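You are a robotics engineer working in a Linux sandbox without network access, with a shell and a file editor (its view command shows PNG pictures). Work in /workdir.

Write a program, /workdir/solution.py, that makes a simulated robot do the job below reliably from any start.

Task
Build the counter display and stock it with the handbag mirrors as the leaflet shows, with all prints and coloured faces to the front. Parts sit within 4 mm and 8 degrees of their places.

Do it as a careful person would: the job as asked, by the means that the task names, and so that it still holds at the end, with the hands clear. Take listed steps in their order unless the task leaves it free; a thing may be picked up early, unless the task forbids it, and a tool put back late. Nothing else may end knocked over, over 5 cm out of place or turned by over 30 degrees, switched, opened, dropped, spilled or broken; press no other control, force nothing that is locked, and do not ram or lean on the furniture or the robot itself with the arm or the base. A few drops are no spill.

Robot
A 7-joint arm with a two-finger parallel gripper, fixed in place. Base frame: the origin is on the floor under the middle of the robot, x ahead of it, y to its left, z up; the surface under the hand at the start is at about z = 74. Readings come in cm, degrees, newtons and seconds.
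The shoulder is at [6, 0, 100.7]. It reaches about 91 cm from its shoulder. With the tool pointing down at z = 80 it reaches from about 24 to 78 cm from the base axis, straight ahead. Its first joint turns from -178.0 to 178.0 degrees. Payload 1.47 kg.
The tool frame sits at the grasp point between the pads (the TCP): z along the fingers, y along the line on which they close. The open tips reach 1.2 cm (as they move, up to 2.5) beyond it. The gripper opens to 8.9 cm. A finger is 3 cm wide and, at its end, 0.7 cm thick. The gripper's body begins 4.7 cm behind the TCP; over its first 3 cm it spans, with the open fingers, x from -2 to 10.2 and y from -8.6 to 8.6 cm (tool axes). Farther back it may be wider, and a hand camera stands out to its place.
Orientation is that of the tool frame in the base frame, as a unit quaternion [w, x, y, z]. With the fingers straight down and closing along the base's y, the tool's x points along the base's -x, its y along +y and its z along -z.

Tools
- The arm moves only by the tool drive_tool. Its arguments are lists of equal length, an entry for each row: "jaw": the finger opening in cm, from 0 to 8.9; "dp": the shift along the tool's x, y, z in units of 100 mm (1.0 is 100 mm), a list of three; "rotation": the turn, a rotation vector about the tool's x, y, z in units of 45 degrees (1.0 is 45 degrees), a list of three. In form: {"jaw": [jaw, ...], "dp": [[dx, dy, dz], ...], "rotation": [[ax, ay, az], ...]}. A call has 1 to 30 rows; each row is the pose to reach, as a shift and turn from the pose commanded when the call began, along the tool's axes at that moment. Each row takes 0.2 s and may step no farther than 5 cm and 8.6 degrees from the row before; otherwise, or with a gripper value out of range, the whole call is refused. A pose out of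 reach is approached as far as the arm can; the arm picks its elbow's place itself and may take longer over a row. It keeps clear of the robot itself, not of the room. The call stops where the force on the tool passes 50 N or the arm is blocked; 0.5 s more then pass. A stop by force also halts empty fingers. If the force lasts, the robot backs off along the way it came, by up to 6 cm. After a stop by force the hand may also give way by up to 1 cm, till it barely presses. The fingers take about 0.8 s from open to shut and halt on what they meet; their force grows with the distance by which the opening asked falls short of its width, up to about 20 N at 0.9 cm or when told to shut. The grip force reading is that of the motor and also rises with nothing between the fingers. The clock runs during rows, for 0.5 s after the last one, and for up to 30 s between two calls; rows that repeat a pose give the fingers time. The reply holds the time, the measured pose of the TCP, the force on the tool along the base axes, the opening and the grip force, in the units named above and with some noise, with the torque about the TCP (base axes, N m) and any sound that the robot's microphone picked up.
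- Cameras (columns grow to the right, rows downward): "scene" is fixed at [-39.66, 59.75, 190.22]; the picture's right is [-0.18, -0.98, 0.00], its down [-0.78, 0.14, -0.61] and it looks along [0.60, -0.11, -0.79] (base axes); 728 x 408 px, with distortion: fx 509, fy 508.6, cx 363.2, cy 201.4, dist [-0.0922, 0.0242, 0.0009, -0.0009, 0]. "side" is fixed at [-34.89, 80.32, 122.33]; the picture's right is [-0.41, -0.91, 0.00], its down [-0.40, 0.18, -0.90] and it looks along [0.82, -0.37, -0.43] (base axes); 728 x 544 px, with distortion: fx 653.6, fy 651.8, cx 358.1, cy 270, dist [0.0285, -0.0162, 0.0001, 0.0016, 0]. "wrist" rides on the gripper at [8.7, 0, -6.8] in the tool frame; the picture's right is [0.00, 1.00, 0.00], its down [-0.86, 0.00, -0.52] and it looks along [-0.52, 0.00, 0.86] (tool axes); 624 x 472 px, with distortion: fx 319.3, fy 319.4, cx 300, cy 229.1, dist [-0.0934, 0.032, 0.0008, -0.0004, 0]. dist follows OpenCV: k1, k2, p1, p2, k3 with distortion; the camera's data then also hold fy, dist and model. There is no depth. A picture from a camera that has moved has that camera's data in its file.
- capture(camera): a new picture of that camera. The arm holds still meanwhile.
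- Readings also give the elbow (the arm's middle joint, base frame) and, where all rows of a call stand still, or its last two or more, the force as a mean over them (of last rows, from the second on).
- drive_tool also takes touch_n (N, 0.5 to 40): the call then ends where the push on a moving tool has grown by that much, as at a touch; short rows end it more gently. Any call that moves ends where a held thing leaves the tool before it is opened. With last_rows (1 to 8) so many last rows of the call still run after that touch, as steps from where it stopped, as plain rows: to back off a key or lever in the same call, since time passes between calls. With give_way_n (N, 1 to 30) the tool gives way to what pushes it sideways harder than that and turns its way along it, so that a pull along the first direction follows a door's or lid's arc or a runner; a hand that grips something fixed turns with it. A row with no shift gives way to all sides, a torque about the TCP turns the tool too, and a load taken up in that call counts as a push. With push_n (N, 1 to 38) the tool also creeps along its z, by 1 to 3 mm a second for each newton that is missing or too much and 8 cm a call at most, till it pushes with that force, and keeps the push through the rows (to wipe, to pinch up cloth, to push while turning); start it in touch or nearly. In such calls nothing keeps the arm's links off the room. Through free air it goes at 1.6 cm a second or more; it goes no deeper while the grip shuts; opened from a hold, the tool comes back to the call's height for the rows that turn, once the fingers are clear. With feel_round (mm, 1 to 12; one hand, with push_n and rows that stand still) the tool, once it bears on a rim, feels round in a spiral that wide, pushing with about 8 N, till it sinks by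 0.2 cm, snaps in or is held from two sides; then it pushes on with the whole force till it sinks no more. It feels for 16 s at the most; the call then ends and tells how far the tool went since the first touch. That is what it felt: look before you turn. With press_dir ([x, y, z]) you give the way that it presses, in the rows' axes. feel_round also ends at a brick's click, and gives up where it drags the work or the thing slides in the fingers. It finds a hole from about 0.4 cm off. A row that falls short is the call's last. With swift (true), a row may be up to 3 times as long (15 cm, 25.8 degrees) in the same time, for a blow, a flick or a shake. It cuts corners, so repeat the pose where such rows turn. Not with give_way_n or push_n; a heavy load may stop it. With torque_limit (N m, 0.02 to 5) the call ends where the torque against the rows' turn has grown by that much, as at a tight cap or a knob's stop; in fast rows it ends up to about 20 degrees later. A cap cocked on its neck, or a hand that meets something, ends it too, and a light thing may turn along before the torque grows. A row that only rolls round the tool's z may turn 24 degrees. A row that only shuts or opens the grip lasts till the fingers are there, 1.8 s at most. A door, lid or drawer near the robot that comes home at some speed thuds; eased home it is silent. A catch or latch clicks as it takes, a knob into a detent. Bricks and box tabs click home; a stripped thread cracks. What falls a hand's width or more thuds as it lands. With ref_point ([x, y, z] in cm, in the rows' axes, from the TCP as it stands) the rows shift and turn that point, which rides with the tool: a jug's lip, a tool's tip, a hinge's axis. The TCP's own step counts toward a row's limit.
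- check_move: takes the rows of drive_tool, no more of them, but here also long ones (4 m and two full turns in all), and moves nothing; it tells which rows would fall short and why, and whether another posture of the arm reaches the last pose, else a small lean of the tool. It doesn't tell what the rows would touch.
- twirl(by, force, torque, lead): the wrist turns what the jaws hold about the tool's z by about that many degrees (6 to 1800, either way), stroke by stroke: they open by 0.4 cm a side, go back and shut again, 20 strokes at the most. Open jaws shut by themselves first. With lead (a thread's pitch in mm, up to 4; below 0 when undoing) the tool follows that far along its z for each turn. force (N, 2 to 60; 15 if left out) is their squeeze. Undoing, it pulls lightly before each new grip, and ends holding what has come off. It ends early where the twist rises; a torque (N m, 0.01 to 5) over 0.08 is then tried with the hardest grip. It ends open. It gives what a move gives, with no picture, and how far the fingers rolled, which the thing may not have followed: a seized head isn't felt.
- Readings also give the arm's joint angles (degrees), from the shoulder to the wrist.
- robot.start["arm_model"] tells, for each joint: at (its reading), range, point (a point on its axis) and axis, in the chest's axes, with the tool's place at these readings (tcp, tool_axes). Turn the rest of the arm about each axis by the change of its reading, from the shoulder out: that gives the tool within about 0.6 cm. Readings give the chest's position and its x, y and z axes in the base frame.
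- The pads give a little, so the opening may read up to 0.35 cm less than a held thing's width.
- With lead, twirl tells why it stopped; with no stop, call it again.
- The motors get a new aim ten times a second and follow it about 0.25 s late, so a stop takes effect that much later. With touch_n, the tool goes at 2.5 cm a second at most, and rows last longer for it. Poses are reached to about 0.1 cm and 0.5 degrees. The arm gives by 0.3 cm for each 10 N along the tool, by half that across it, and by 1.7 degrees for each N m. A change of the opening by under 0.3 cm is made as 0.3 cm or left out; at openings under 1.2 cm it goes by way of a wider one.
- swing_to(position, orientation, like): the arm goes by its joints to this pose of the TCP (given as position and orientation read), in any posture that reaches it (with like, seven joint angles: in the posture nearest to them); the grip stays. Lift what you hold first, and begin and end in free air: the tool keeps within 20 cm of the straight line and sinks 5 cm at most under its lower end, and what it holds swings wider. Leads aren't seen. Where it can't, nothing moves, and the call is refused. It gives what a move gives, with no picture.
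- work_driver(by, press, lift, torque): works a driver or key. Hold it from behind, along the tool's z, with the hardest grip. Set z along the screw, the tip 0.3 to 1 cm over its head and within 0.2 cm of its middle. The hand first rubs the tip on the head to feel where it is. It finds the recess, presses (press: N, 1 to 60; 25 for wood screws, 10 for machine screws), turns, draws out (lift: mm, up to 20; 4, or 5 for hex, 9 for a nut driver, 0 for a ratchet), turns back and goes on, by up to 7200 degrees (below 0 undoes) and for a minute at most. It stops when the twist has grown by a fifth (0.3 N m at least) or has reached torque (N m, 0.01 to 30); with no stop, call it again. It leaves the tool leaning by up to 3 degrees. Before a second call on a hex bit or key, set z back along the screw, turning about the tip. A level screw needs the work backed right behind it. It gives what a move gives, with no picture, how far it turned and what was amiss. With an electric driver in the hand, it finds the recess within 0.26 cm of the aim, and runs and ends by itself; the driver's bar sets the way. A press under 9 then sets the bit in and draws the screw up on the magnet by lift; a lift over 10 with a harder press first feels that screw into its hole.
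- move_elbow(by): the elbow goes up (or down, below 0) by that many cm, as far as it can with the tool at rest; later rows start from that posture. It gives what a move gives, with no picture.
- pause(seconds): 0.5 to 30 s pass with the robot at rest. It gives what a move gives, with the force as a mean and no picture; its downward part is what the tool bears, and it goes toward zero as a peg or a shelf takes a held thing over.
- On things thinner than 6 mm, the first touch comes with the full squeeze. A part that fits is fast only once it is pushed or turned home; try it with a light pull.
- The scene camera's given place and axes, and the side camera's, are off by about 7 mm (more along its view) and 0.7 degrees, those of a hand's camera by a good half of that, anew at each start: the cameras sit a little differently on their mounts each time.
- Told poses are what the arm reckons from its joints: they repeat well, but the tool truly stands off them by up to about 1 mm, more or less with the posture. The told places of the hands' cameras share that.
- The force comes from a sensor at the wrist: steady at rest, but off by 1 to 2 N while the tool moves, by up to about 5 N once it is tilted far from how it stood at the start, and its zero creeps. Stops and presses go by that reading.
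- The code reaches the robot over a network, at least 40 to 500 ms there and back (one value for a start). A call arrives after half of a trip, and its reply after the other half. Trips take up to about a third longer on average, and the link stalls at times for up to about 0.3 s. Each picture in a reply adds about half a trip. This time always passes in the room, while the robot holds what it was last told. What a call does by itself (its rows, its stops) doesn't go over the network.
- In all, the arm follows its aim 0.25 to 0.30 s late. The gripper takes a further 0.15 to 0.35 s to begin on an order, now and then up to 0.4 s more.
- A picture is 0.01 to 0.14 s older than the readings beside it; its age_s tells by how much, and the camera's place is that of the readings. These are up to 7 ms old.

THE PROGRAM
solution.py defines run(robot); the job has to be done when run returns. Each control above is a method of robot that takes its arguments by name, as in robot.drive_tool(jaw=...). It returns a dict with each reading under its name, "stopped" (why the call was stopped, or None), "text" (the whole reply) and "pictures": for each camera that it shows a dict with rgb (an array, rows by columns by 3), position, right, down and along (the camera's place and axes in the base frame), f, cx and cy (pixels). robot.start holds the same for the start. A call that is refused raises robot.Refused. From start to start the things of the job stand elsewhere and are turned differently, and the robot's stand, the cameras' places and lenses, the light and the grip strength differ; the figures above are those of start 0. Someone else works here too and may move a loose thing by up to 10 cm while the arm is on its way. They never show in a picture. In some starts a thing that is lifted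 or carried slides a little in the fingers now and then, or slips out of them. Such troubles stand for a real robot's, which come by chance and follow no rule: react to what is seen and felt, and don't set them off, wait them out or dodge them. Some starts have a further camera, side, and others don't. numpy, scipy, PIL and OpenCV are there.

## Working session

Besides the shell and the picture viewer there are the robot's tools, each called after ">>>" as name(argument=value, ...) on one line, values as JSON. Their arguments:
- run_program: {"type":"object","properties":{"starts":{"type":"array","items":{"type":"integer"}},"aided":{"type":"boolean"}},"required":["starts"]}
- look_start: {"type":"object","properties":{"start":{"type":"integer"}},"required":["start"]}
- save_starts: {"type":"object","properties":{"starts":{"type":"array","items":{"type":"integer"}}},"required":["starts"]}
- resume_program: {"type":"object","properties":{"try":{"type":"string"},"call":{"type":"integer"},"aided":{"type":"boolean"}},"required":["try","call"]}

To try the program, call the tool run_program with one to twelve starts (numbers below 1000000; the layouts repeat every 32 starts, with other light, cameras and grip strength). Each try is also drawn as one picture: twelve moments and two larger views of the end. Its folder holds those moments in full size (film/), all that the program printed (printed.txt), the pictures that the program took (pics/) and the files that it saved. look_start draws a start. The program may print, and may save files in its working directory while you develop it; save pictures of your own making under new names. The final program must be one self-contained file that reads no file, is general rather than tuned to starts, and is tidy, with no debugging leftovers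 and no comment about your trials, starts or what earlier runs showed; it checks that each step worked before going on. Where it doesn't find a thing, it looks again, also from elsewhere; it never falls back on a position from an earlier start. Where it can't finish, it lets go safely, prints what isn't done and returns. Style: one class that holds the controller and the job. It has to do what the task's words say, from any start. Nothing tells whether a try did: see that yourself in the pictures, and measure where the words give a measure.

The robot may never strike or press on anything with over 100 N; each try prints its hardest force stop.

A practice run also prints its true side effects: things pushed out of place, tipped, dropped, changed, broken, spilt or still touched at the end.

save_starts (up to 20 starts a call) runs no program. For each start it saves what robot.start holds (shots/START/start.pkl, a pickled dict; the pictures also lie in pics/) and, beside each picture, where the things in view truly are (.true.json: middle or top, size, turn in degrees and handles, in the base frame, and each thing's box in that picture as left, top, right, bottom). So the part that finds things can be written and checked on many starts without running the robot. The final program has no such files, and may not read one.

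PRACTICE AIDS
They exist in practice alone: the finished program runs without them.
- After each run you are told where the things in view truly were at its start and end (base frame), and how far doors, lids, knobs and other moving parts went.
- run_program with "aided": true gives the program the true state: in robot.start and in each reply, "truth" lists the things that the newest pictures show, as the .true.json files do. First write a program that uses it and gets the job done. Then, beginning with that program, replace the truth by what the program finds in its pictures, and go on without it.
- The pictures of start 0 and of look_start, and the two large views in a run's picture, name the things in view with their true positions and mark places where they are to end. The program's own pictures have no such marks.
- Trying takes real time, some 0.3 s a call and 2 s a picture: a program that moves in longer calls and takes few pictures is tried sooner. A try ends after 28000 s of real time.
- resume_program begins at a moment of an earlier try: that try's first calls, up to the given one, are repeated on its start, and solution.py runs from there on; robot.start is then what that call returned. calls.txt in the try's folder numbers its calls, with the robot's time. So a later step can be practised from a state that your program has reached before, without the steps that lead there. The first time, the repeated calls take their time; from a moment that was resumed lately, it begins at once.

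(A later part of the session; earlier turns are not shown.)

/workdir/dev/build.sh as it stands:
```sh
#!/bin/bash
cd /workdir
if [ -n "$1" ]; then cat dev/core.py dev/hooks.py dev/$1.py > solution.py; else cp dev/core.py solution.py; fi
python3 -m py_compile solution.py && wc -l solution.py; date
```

```bash
cd /workdir && sed -n 1380,1875p dev/core.py
```

```text
        fit = max(fits, key=merit)
        if thing.kind in GRIPS:
            fit = self.polish(thing, views, fit.pose, 15)
            if thing.kind == "post":
                fit.pose = fit.pose @ turn("z", heading(fit.pose[2, :2]) - 90)
            fit = self.settle(thing, views, fit)
        return fit

    def find(self, thing):
        """Look for a lost thing near its last place, then from other sides and farther off; whether it was found."""
        centre, ghost = np.r_[apply(thing.last, thing.model.middle)[:2], self.table + 1], thing.rel
        swing, thing.searches = 25 * thing.searches, thing.searches + 1
        sure, best = 0.45 if thing.kind == "mirror rack" else 0.62, None
        expected = thing.hints + [thing.last] * (not thing.loose)
        if not self.held:
            self.set_jaw(8.9)
        self.take_reply(self.robot.pause(seconds=2))
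        for radius, distance in ((12, 32), (22, 42), (WORKPLACE[1], None)):
            if distance is None:
                views = self.overview(range(swing - 70, 100, 30))
            else:
                views = self.look_round(centre, distance, swing + 4 * (radius - 12))
            fit = self.search(thing, views, centre, radius)
            if fit.share > 0.35:
                thing.rel = fit.pose
                views = self.look_round(self.middle(thing), 18 + np.ptp(thing.model.hull, axis=0).max() / 2, swing - 30)
                thing.rel = self.search(thing, views, self.middle(thing), 3).pose
                fit = self.right_way_round(thing, views)
                if fit.count > 60 and fit.share > (best.share if best else sure - 0.06 - 0.04 * thing.searches):
                    best = fit
                thing.rel = best.pose if best else ghost
            if best and (best.share > sure or any(apart(best.pose, pose)[0] < 0.4 for pose in expected)):
                break
        if best:
            self.take_as_found(thing, best.pose)
        else:
            thing.rel = NOWHERE if thing.kind in GRIPS else ghost
            print(f"The {thing.kind} is not to be found.")
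        return best is not None

    def take_as_found(self, thing, pose):
        if apart(pose, thing.last)[0] < 0.3:
            thing.least_share *= 0.75
        thing.rel, thing.lost, thing.loose = pose, False, thing.kind in GRIPS

    # ------------------------------------------------------------ planning a move

    def seat_pose(self, seat):
        """Where the part is to stand, from the present places of the things that carry it."""
        poses = [self.pose(host.part) @ rel for host, rel in seat.hosts]
        if len(poses) == 1:
            return poses[0]
        left, right = (p[:3, 3] for p in poses)
        return frame(*(left + right) / 2, heading(right - left))

    def station(self, seat, spin, cost=0.0):
        """A place to set a part down; spin is its pose in the seat, give is how far the tips may seem to sink in."""
        return SimpleNamespace(name=seat.name, seat=seat, spin=spin, pose=self.seat_pose(seat) @ spin, wider=0.0,
                               cost=cost, give=0.0 if seat.depth else 0.2)

    def stances(self, part):
        """Stations at which a part can be gripped; a header on the counter may be tipped by the fingers."""
        tippable = part.kind == "header" and part.on is None and part.rel[2, 2] > 0.9
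        tips = (0, -26, -18, -10, 10, 18, 26) if tippable else (0,)
        spins = [frame(y=-0.6 * np.sign(tip)) @ turn("x", tip) @ frame(y=0.6 * np.sign(tip)) for tip in tips]
        give = part.loose * (0.2 + max(0, self.table - apply(self.pose(part), part.model.hull)[:, 2].min()))
        return [SimpleNamespace(name=id(part), seat=None, spin=spin, pose=self.pose(part) @ spin, wider=0.17 * abs(tip),
                                cost=bool(tip) + 0.05 * abs(tip), give=give) for tip, spin in zip(tips, spins)]

    def free_spots(self, part):
        """Name, place and bearer of the roomiest spots on the counter and, for a side, of the base's middle."""
        spots = [("deck", self.base.rel @ frame(z=DECK), self.base)] if part.kind == "side" else []
        points = self.random.dirichlet(np.full(len(self.area), 0.25), 400) @ self.area
        column, obstacles = box(-1, 1, -1, 1, 0, 20)[None], self.obstacles([part])[:-1]
        merit = np.array([gap_between(frame(*p, self.table) @ column, obstacles, 14) for p in points])
        merit -= 0.3 * np.maximum(np.abs(np.linalg.norm(points - self.shoulder[:2], axis=1) - 48) - 8, 0)
        for k in range(5):
            point = points[merit.argmax()]
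            merit[np.linalg.norm(points - point, axis=1) < 7] = -np.inf
            spots.append((f"spot {k}", frame(*point, self.table), None))
        return spots

    def stopovers(self, part):
        """Stations at which a part can be left for a new grip: free slots of its rack, and free spots."""
        def seat(name, host, rel, depth):
            return SimpleNamespace(name=name, hosts=[(SimpleNamespace(part=host), rel)], depth=depth)

        stations, as_it_is = [], grounded(part.model, self.pose(part))
        for rack in self.of_kind(*CONTENTS):
            for k, (kind, rel) in enumerate(CONTENTS[rack.kind]):
                if GRIPS[kind] is GRIPS[part.kind] and not rack.lost and \
                        gap_between(rack.rel @ rel @ part.model.solid, self.obstacles([part, rack])[:-1]) > 0.2:
                    depth = rack.model.hull[:, 2].max() - apply(rel, part.model.hull)[:, 2].min()
                    slot = seat(f"slot {k}", rack, rel, depth)
                    stations += [self.station(slot, turn("z", a), 1.0) for a in SYMMETRY.get(part.kind, (0, 180))]
        for name, place, under in self.free_spots(part):
            ground, obstacles = seat(name, None, place, 0.0), self.obstacles([part, under])[:-1]
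            for rest, yaw in product([*RESTS[part.kind], as_it_is], range(0, 360, 30)):
                extent = np.ptp(apply(rest, part.model.hull), axis=0)
                cost = 10 if rest is as_it_is else 0.5 * extent[2] / extent[:2].min()
                station = self.station(ground, turn("z", yaw) @ rest, cost)
                if gap_between(station.pose @ part.model.solid, obstacles) > 1.5:
                    stations.append(station)
        return stations

    def station_cost(self, part, station, grip, obstacles):
        """How hard it is to hold the part there with this grip, to come and go along the fingers, and to lift it."""
        tool, depth = station.pose @ grip.tool, DEPTH[part.kind]
        back, lifted, over = tool @ frame(z=-STANDOFF), frame(z=depth + 1.5) @ tool, frame(z=depth + 5) @ tool
        obstacles = frame(z=-station.give) @ obstacles
        room = min(self.clearance(between(tool, back, [0, 0.3, 0.6, 1]), obstacles, grip.opening + station.wider, []),
                   self.clearance([tool, lifted, frame(z=depth + 4) @ tool], obstacles, grip.width, []))
        joints = self.posture(tool) if room > 0.02 else None
        if joints is None or any(self.inverse(pose, joints) is None for pose in (back, lifted)):
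            return np.inf
        entry = back if station.seat is None else over
        if self.link_clearance([joints], obstacles) < 0.5 or self.posture(entry) is None:
            return np.inf
        cost = 0.5 * self.strain(joints) + 0.25 / (room + 0.05) + 2 * max(0, 0.5 - room)
        if part.kind == "post" and station.seat is not None:
            cost += hidden(apply(station.pose, [[0, 0, depth + 0.3]]), (tool @ MOUNT)[:3, 3], obstacles)[0]
        return cost

    @staticmethod
    def cheapest_way(costs, handling, starts, goals, moves):
        """Total cost and (station, grip) pairs, two a move, from one of the first stations to one of the last."""
        count = len(costs)
        spent, ways, best = np.where(np.arange(count) < starts, 0, np.inf), [[]] * count, (np.inf, [])
        for _ in range(moves):
            taking = spent[:, None] + costs
            leaving = taking.min(0) + handling + costs
            sources, spent = taking.argmin(0), leaving.min(1)
            ways = [ways[sources[g]] + [(sources[g], g), (s, g)] for s, g in enumerate(leaving.argmin(1))]
            goal = count - goals + spent[-goals:].argmin()
            best = min(best, (spent[goal], ways[goal]))
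            spent = spent + 5
            spent[:starts] = spent[-goals:] = np.inf
        return best

    def plan_move(self, part, goals, stopovers=()):
        """The first move of the cheapest way to bring the part to one of the goals; or None.

        Each station's cost is guessed at first, and worked out only when it lies on the way that looks best.
        """
        grips, starts, obstacles = GRIPS[part.kind], self.stances(part), self.obstacles([part])
        stations = [*starts, *stopovers, *goals]
        poses = np.array([station.pose for station in stations])
        hands = [corners(grip.tool @ hand_boxes(grip.width)).reshape(-1, 3) for grip in grips]
        lowest = np.array([(poses[:, 2, :3] @ hand.T).min(1) for hand in hands]).T
        lowest += [[s.pose[2, 3] + s.give] for s in stations]
        upward = poses[:, 2, :3] @ np.array([grip.tool[:3, 2] for grip in grips]).T
        rough = 5 * (1 + upward) + [[s.cost + self.setbacks[s.name, id(g)] for g in grips] for s in stations]
        rough[(upward > 0.1) | (lowest < self.table)] = np.inf
        costs, settled = rough + np.where(lowest < self.table + 0.4, 1.0, 0.15), np.zeros(rough.shape, bool)
        if part is self.held:
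            costs[0], settled[0] = [0 if grip is self.grip else np.inf for grip in grips], True
        handling = np.array([grip.cost for grip in grips])
        for _ in range(4000):
            total, way = self.cheapest_way(costs, handling, len(starts), len(goals), 4 if stopovers else 1)
            if total == np.inf:
                break
            unsettled = [pair for pair in way if not settled[pair]]
            if not unsettled:
                (start, g), (end, _) = way[:2]
                return SimpleNamespace(part=part, grip=grips[g], start=stations[start], end=stations[end], cost=total)
            for s, g in unsettled:
                costs[s, g] = rough[s, g] + self.station_cost(part, stations[s], grips[g], obstacles)
                settled[s, g] = True
                if costs[s, g] == np.inf:
                    break
        return None

    def plan_for(self, seat):
        """The next move towards filling the seat: with the part in the hand, else with a loose one, else with any."""
        goals = [self.station(seat, turn("z", a)) for a in SYMMETRY.get(seat.kind, [0])]
        spare = [self.held] if self.held else self.spare(seat.kind)
        first = [part for part in spare if part.loose and self.setbacks[id(part), seat.name] < 4]
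        for parts in (first, [part for part in spare if not any(part is f for f in first)]):
            moves = [move for part in parts if (move := self.plan_move(part, goals))]
            if not any(move.cost < 10 for move in moves):
                moves += [move for part in parts if (move := self.plan_move(part, goals, self.stopovers(part)))]
            if moves:
                return min(moves, key=lambda move: move.cost)
        return None

    def plan_drag(self, part):
        """Tool pose at which the shut fingers rest on the part, and the shift that takes it into the open; or None."""
        solid, obstacles = self.pose(part) @ part.model.solid, self.obstacles([part])
        walls = obstacles[corners(obstacles)[..., 2].max(1) > corners(solid)[..., 2].min() + 0.8]
        column = apply(self.pose(part), part.model.bulk) + np.outer(np.arange(10, -0.1, -0.05), [0, 0, 1])
        spot, fence = column[within(column, solid).argmax()], cv2.convexHull(self.area.astype(np.float32))

        def room(shift):
            return gap_between(frame(*shift) @ solid, walls, 5)

        def merit(shift):
            end = (spot + shift)[:2]
            astray = max(0, -cv2.pointPolygonTest(fence, end.tolist(), True))
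            awkward = max(0, abs(np.linalg.norm(end - self.shoulder[:2]) - 48) - 10)
            return room(shift) - 0.7 * astray - 0.4 * awkward - 0.05 * np.linalg.norm(shift)

        shifts = [apply(turn("z", a), [length, 0, 0]) for a in range(0, 360, 15) for length in (2.5, 5, 8, 12)]
        shifts = [s for s in shifts if all(room(s * k) > min(0.1, room(s * 0)) - 0.2 for k in np.linspace(0.1, 1, 10))]
        tools = [frame(*spot) @ downward(azimuth, tilt) @ frame(x=-1.52 * np.sign(tilt), z=-finger_reach(0))
                 for azimuth in range(0, 360, 30) for tilt in (0, 20, -20, 35, -35, -50, -65)]
        postures = [(tool, joints) for tool in tools
                    if self.clearance([tool, tool @ frame(z=-STANDOFF)], obstacles, 0) > 0.2
                    and (joints := self.posture(tool)) is not None and self.link_clearance([joints], obstacles) > 0.5]
        postures.sort(key=lambda p: self.strain(p[1]) + 5 * p[0][2, 2])
        for shift, (tool, joints) in product(sorted(shifts, key=merit, reverse=True)[:20], postures):
            end = frame(*shift) @ tool
            if self.clearance(between(tool, end, np.linspace(0, 1, 8)), obstacles, 0) > 0.2 and \
                    self.inverse(end, joints) is not None:
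                return tool, shift
        return None

    def spare(self, kind):
        return [t for t in self.known() if t.kind == kind and not t.placed]

    # ------------------------------------------------------------ taking and placing

    def pick(self, move):
        """Take the part as planned and lift it out."""
        part, grip, opening = move.part, move.grip, move.grip.opening + move.start.wider

        def aim(shaded=False):
            self.track(part, self.snap(), shaded)
            return self.pose(part) @ move.start.spin @ grip.tool

        self.set_jaw(opening)
        self.travel(move.start.pose @ grip.tool @ frame(z=-STANDOFF))
        goal = aim()
        self.glide(goal @ frame(z=-STANDOFF + 2))
        free = self.glide(goal, 0.5, touch_n=6)
        if apart(self.tool, goal)[0] > (0.6 if free else 0.3):
            self.glide(goal @ frame(z=-STANDOFF))
            aim()
            if free:
                raise NoWay(f"the {part.kind} is out of reach")
            raise Trouble(f"the fingers met something beside the {part.kind}")
        goal = aim(shaded=True)
        if part.loose and self.clearance([goal], self.obstacles([part]), grip.width) < 0.25:
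            goal = self.skim(goal, finger_reach(grip.width) - finger_reach(opening))
        self.glide(goal, 1.0)
        self.set_jaw(0)
        if abs(self.gap - grip.width) > min(0.5, 0.6 * grip.width):
            self.let_go(opening)
            self.lose(part, "was missed by the fingers")
        offset = untwist(inv(self.tool @ grip.pinch) @ self.pose(part) @ move.start.spin @ grip.tool @ grip.pinch)
        part.hints, taken = [self.pose(part), move.end.pose], self.aim
        part.on, part.rel = self.hand, grip.pinch @ twist(offset * [1, 0, 1, 0, 1, 0]) @ inv(grip.tool @ grip.pinch)
        self.grip, self.hold = grip, part.rel
        lifted = self.glide(frame(z=DEPTH[part.kind] + 1.5) @ self.aim, 0.6)
        view = self.snap()
        if part.loose:
            self.hold = self.fit([part], [view], (0.1, 0.1, 0.1, 1.5, 3, 2.5), grip.pinch).pose
        if not (lifted and self.check_hold(part, view)):
            self.glide(taken, 0.3, touch_n=5)
            self.put(part, self.pose(part), None)
            self.let_go(opening)
            self.lose(part, "did not come up as it should")

    def skim(self, goal, growth):
        """Feel for the ground under a low grip; the pose from which the tips, growing as they shut, just reach it."""
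        self.glide(frame(z=0.3) @ goal, 1.0)
        return goal if self.glide(frame(z=-0.55 - growth) @ goal, 0.1, touch_n=2.5) else self.tool @ frame(z=-growth)

    def drag(self, part, tool, shift):
        """Slide the part along under the shut finger tips."""
        self.setbacks[id(part), "drag"] += 1
        self.set_jaw(0)
        self.travel(tool @ frame(z=-STANDOFF))
        if self.glide(frame(z=0.6) @ tool, 0.5, touch_n=5) and not self.glide(frame(z=-1.5) @ tool, 0.1, touch_n=4):
            self.glide(frame(*shift) @ self.aim, 0.4, push_n=7, press_dir=(-self.aim[2, :3]).tolist())
            part.rel = frame(*shift) @ part.rel
        self.glide(self.aim @ frame(z=-STANDOFF), 1.5)
        self.aim = self.tool
        self.lose(part, "had to be slid into the open")

    def let_go(self, opening):
        self.set_jaw(opening)
        self.glide(self.aim @ frame(z=-STANDOFF), 1.5)

    def insert(self, part, seat, spin):
        """Carry the part over its seat and lower it till it stands.

        After a first miss even a slight slide in the fingers is believed; then the seat is felt for all round.
        """
        depth, hosts = seat.depth, [host.part for host, _ in seat.hosts if host.part is not None]

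        def above(height):
            return self.seat_pose(seat) @ frame(z=height) @ spin @ inv(part.rel)

        def look(margin=0.15):
            view = self.snap()
            for host in hosts[:1]:
                self.refresh(self.root(host), view)
            for host in hosts:
                if host.on is not None:
                    self.refine(host, view)
            self.check_hold(part, view, margin)

        self.travel(above(depth + 5))
        look()
        self.glide(above(depth + 3.5))
        self.glide(above(depth + 0.7), 0.5, touch_n=8)
        for misses, offset in enumerate(SEARCH):
            look(0.02 if misses == 1 else 0.15)
            if apart(self.tool, above(depth + 0.7))[1] > 0.45:
                self.glide(above(depth + 0.7), 0.5, touch_n=8)
            across = self.tool[:3, 1]
            miss = (self.seat_pose(seat) @ spin - self.pose(part))[:3, 3]
            miss += offset[0] * np.cross([0, 0, 1], across) + offset[1] * across
            home = frame(*miss + (self.tool - self.aim)[:3, 3]) @ self.aim
            touched = not (self.glide(frame(z=depth + 0.4) @ home, 0.5, touch_n=8)
                           and self.glide(frame(z=-0.8) @ home, 0.1, touch_n=5))
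            short = (self.pose(part) - self.seat_pose(seat) @ spin)[2, 3]
            if not hosts or touched and short < min(1.2, max(0.45 * depth, depth - 0.55)):
                return
            self.glide(above(max(depth, short) + 0.7), 0.5)
        raise Trouble(f"the {part.kind} does not go in")

    def carrier(self, seat):
        return seat.hosts[0][0].part if len(seat.hosts) == 1 else self.base

    def set_down(self, move):
        """Set the held part down at the end of the move, and see that it stays there."""
        part, seat, spin = move.part, move.end.seat, move.end.spin
        part.hints = [part.hints[0], move.end.pose]
        self.insert(part, seat, spin)
        self.put(part, self.seat_pose(seat) @ spin, self.carrier(seat))
        part.loose = part.on is None
        self.let_go(move.grip.opening)
        view = self.snap()
        self.track(part, view)
        if not self.stands_true(part, [view]):
            self.lose(part, "stands beside its place")

    def claim(self, seat):
        """Count a part that stands in the seat as placed; whether there is one."""
        for part in self.spare(seat.kind):
            offset, middle = inv(self.seat_pose(seat)) @ self.pose(part), frame(*part.model.middle)
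            misses = [apart(turn("z", a) @ middle, offset @ middle) for a in SYMMETRY.get(seat.kind, [0])]
            distance, angle = min(misses, key=lambda miss: miss[1])
            if part is not self.held and distance < 0.35 and angle < 16 and offset[2, 2] > np.cos(6 * DEG):
                spin = turn("z", -heading(offset[:3, 0]) if seat.kind == "post" else 180 * (offset[0, 0] < 0))
                self.put(part, self.pose(part) @ spin, self.carrier(seat))
                seat.part, part.placed, part.loose = part, True, False
                return True
        return False

    def carry_out(self, move, seat):
        """Make the move; if it goes wrong, that grip and its like are less likely to be chosen there again."""
        station = move.start
        try:
            if not self.held:
                self.pick(move)
            station = move.end
            self.set_down(move)
        except (Trouble, self.robot.Refused) as trouble:
            if not self.base.lost:
                self.setbacks[id(move.part), seat.name] += 1
                for grip in GRIPS[move.part.kind] if move.part.loose else [move.grip]:
                    if np.all(np.array(apart(grip.tool, move.grip.tool)) < (0.7, 12)):
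                        self.setbacks[station.name, id(grip)] += 12 if self.held or isinstance(trouble, NoWay) else 2
            raise

    def advance(self, seat):
        """Move a part towards the seat, else look for one again, else slide one free; False if nothing can be done."""
        while self.in_the_way and not self.held:
            self.stow(self.in_the_way.pop())
        move = self.plan_for(seat)
        if move:
            self.carry_out(move, seat)
            return True
        for part in self.of_kind(seat.kind):
            if part.lost and part.searches < 3:
                self.find(part)
                return True
            if part.loose and not (part.lost or self.held) and self.setbacks[id(part), "drag"] < 4 and \
                    (way := self.plan_drag(part)):
                self.drag(part, *way)
        print(f"{seat.name.capitalize()}: there is no way to bring a {seat.kind}.")
        return False

    def fill(self, seat):
        """Bring a part to the seat, starting afresh after each mishap from how things stand then."""
        for attempt in range(14):
            try:
                if attempt:
                    self.rise()
                for thing in [t for t in self.things if t.lost]:
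                    if thing.searches < (1 if thing.kind in GRIPS else 3):
                        self.find(thing)
                if self.base.lost or self.claim(seat) or not self.advance(seat) or self.claim(seat):
                    break
            except (Trouble, self.robot.Refused) as trouble:
                print(f"{seat.name.capitalize()}: {trouble}.")
        if self.held:
            self.stow(self.held)

    def stow(self, part):
        """Put a part that has no place for now out of the way, from the hand or from the display."""
        for _ in range(4):
            move = not (part.lost or part.placed) and self.plan_move(part, self.stopovers(part))
            if not move:
                return
            try:
                self.rise()
                if not self.held:
                    self.pick(move)
                self.set_down(move)
                return
            except (Trouble, self.robot.Refused):
                self.setbacks[move.end.name, id(move.grip)] += 12

    # ------------------------------------------------------------ the whole job

    def list_seats(self):
        """The leaflet's steps in their order: each part's name and kind, and where it stands on what."""
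        def seat(name, kind, *hosts):
            return SimpleNamespace(name=name, kind=kind, hosts=hosts, depth=DEPTH[kind], part=None)

        base, hands = SimpleNamespace(part=self.base), (("left", -1), ("right", 1))
        sides = [seat(f"{name} side", "side", (base, frame(11.2 * s, 0, DECK + 0.1))) for name, s in hands]
        steps = {level: seat(f"{level} step", "step", *[(side, frame(0, y, z)) for side in sides])
                 for level, (y, z) in zip(("bottom", "middle", "top"), LEDGES)}
        posts = [seat(f"{name} post", "post", (base, frame(8.5 * s, 8, DECK - DEPTH["post"]))) for name, s in hands]
        signs = [seat("price ticket", "ticket", (base, frame(0, -8.2, DECK - DEPTH["ticket"]))),
                 seat("header sign", "header", *[(post, frame(z=16.3)) for post in posts])]
        rows = [[seat(f"{colour} mirror of the {level} row", colour, (steps[level], frame(x, 0, 0.6)))
                 for colour, x in zip(colours, (-6.7, 0, 6.7))] for level, colours in ROWS.items()]
        self.stages = [sides, list(steps.values()), posts, signs, *rows]
        self.seats = sum(self.stages, [])

    def inspect(self):
        """Look the display over from all sides; a part that is out of place loses its seat, as do those on it."""
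        views = self.look_round(apply(self.pose(self.base), [0, 0, 9]), 32)
        fit = self.fit(self.family(self.base), views, (0.2, 0.2, 0.1, 0.15, 0.15, 0.5))
        if fit.share < 0.35:
            self.lose(self.base, "is not where it was")
        self.base.rel = fit.pose
        for seat, part in [(seat, seat.part) for seat in self.seats if seat.part]:
            astray, unborne = not self.stands_true(part, views), not self.is_borne(seat)
            if astray or unborne:
                seat.part, part.placed = None, False
            if unborne:
                self.in_the_way.append(part)
            if astray:
                print(f"Inspection: the {seat.name} is not in its place.")
                self.mislay(part)

    @staticmethod
    def is_borne(seat):
        return all(host.part for host, _ in seat.hosts)

    def work_through(self, stages):
        """Fill the seats in their order, each twice if need be, and again while the inspection finds fault."""
        for _ in range(3):
            for seat in [seat for stage in stages for seat in 2 * stage]:
                if seat.part is None and self.is_borne(seat) and not self.held:
                    self.fill(seat)
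            try:
                if self.base.lost and not self.find(self.base):
                    return
                self.inspect()
                if all(seat.part for stage in stages for seat in stage):
                    return
            except (Trouble, self.robot.Refused) as trouble:
                print(f"Inspection: {trouble}.")

    def withdraw(self):
        """Take the hand up and away from the work."""
        try:
            self.rise()
            self.travel(frame(self.shoulder[0] + 32, 0, self.table + 42) @ downward(180))
        except (Trouble, self.robot.Refused) as trouble:
            print(f"Withdrawing: {trouble}.")

    def run(self):
        if self.survey():
            self.list_seats()
            self.work_through([stage for stage in self.stages if stage[0].kind not in MIRRORS])
            self.work_through(self.stages)
        self.withdraw()
        undone = [seat.name for seat in self.seats if seat.part is None] if self.seats else ["the whole display"]
        print(f"Not done: {', '.join(undone)}." if undone else "The display is built and stocked.")


def run(robot):
    DisplayBuilder(robot).run()
```

```bash
cd /workdir && dev/build.sh && cmp solution.py dev/core.py && cp dev/core.py dev/core_051.py && awk 'length>120' solution.py | wc -l && grep -n "open(\|pickle\|truth\|debug\|TODO\|imwrite\|\.save" solution.py
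```

```text
1871 solution.py
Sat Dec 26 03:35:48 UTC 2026
0
```

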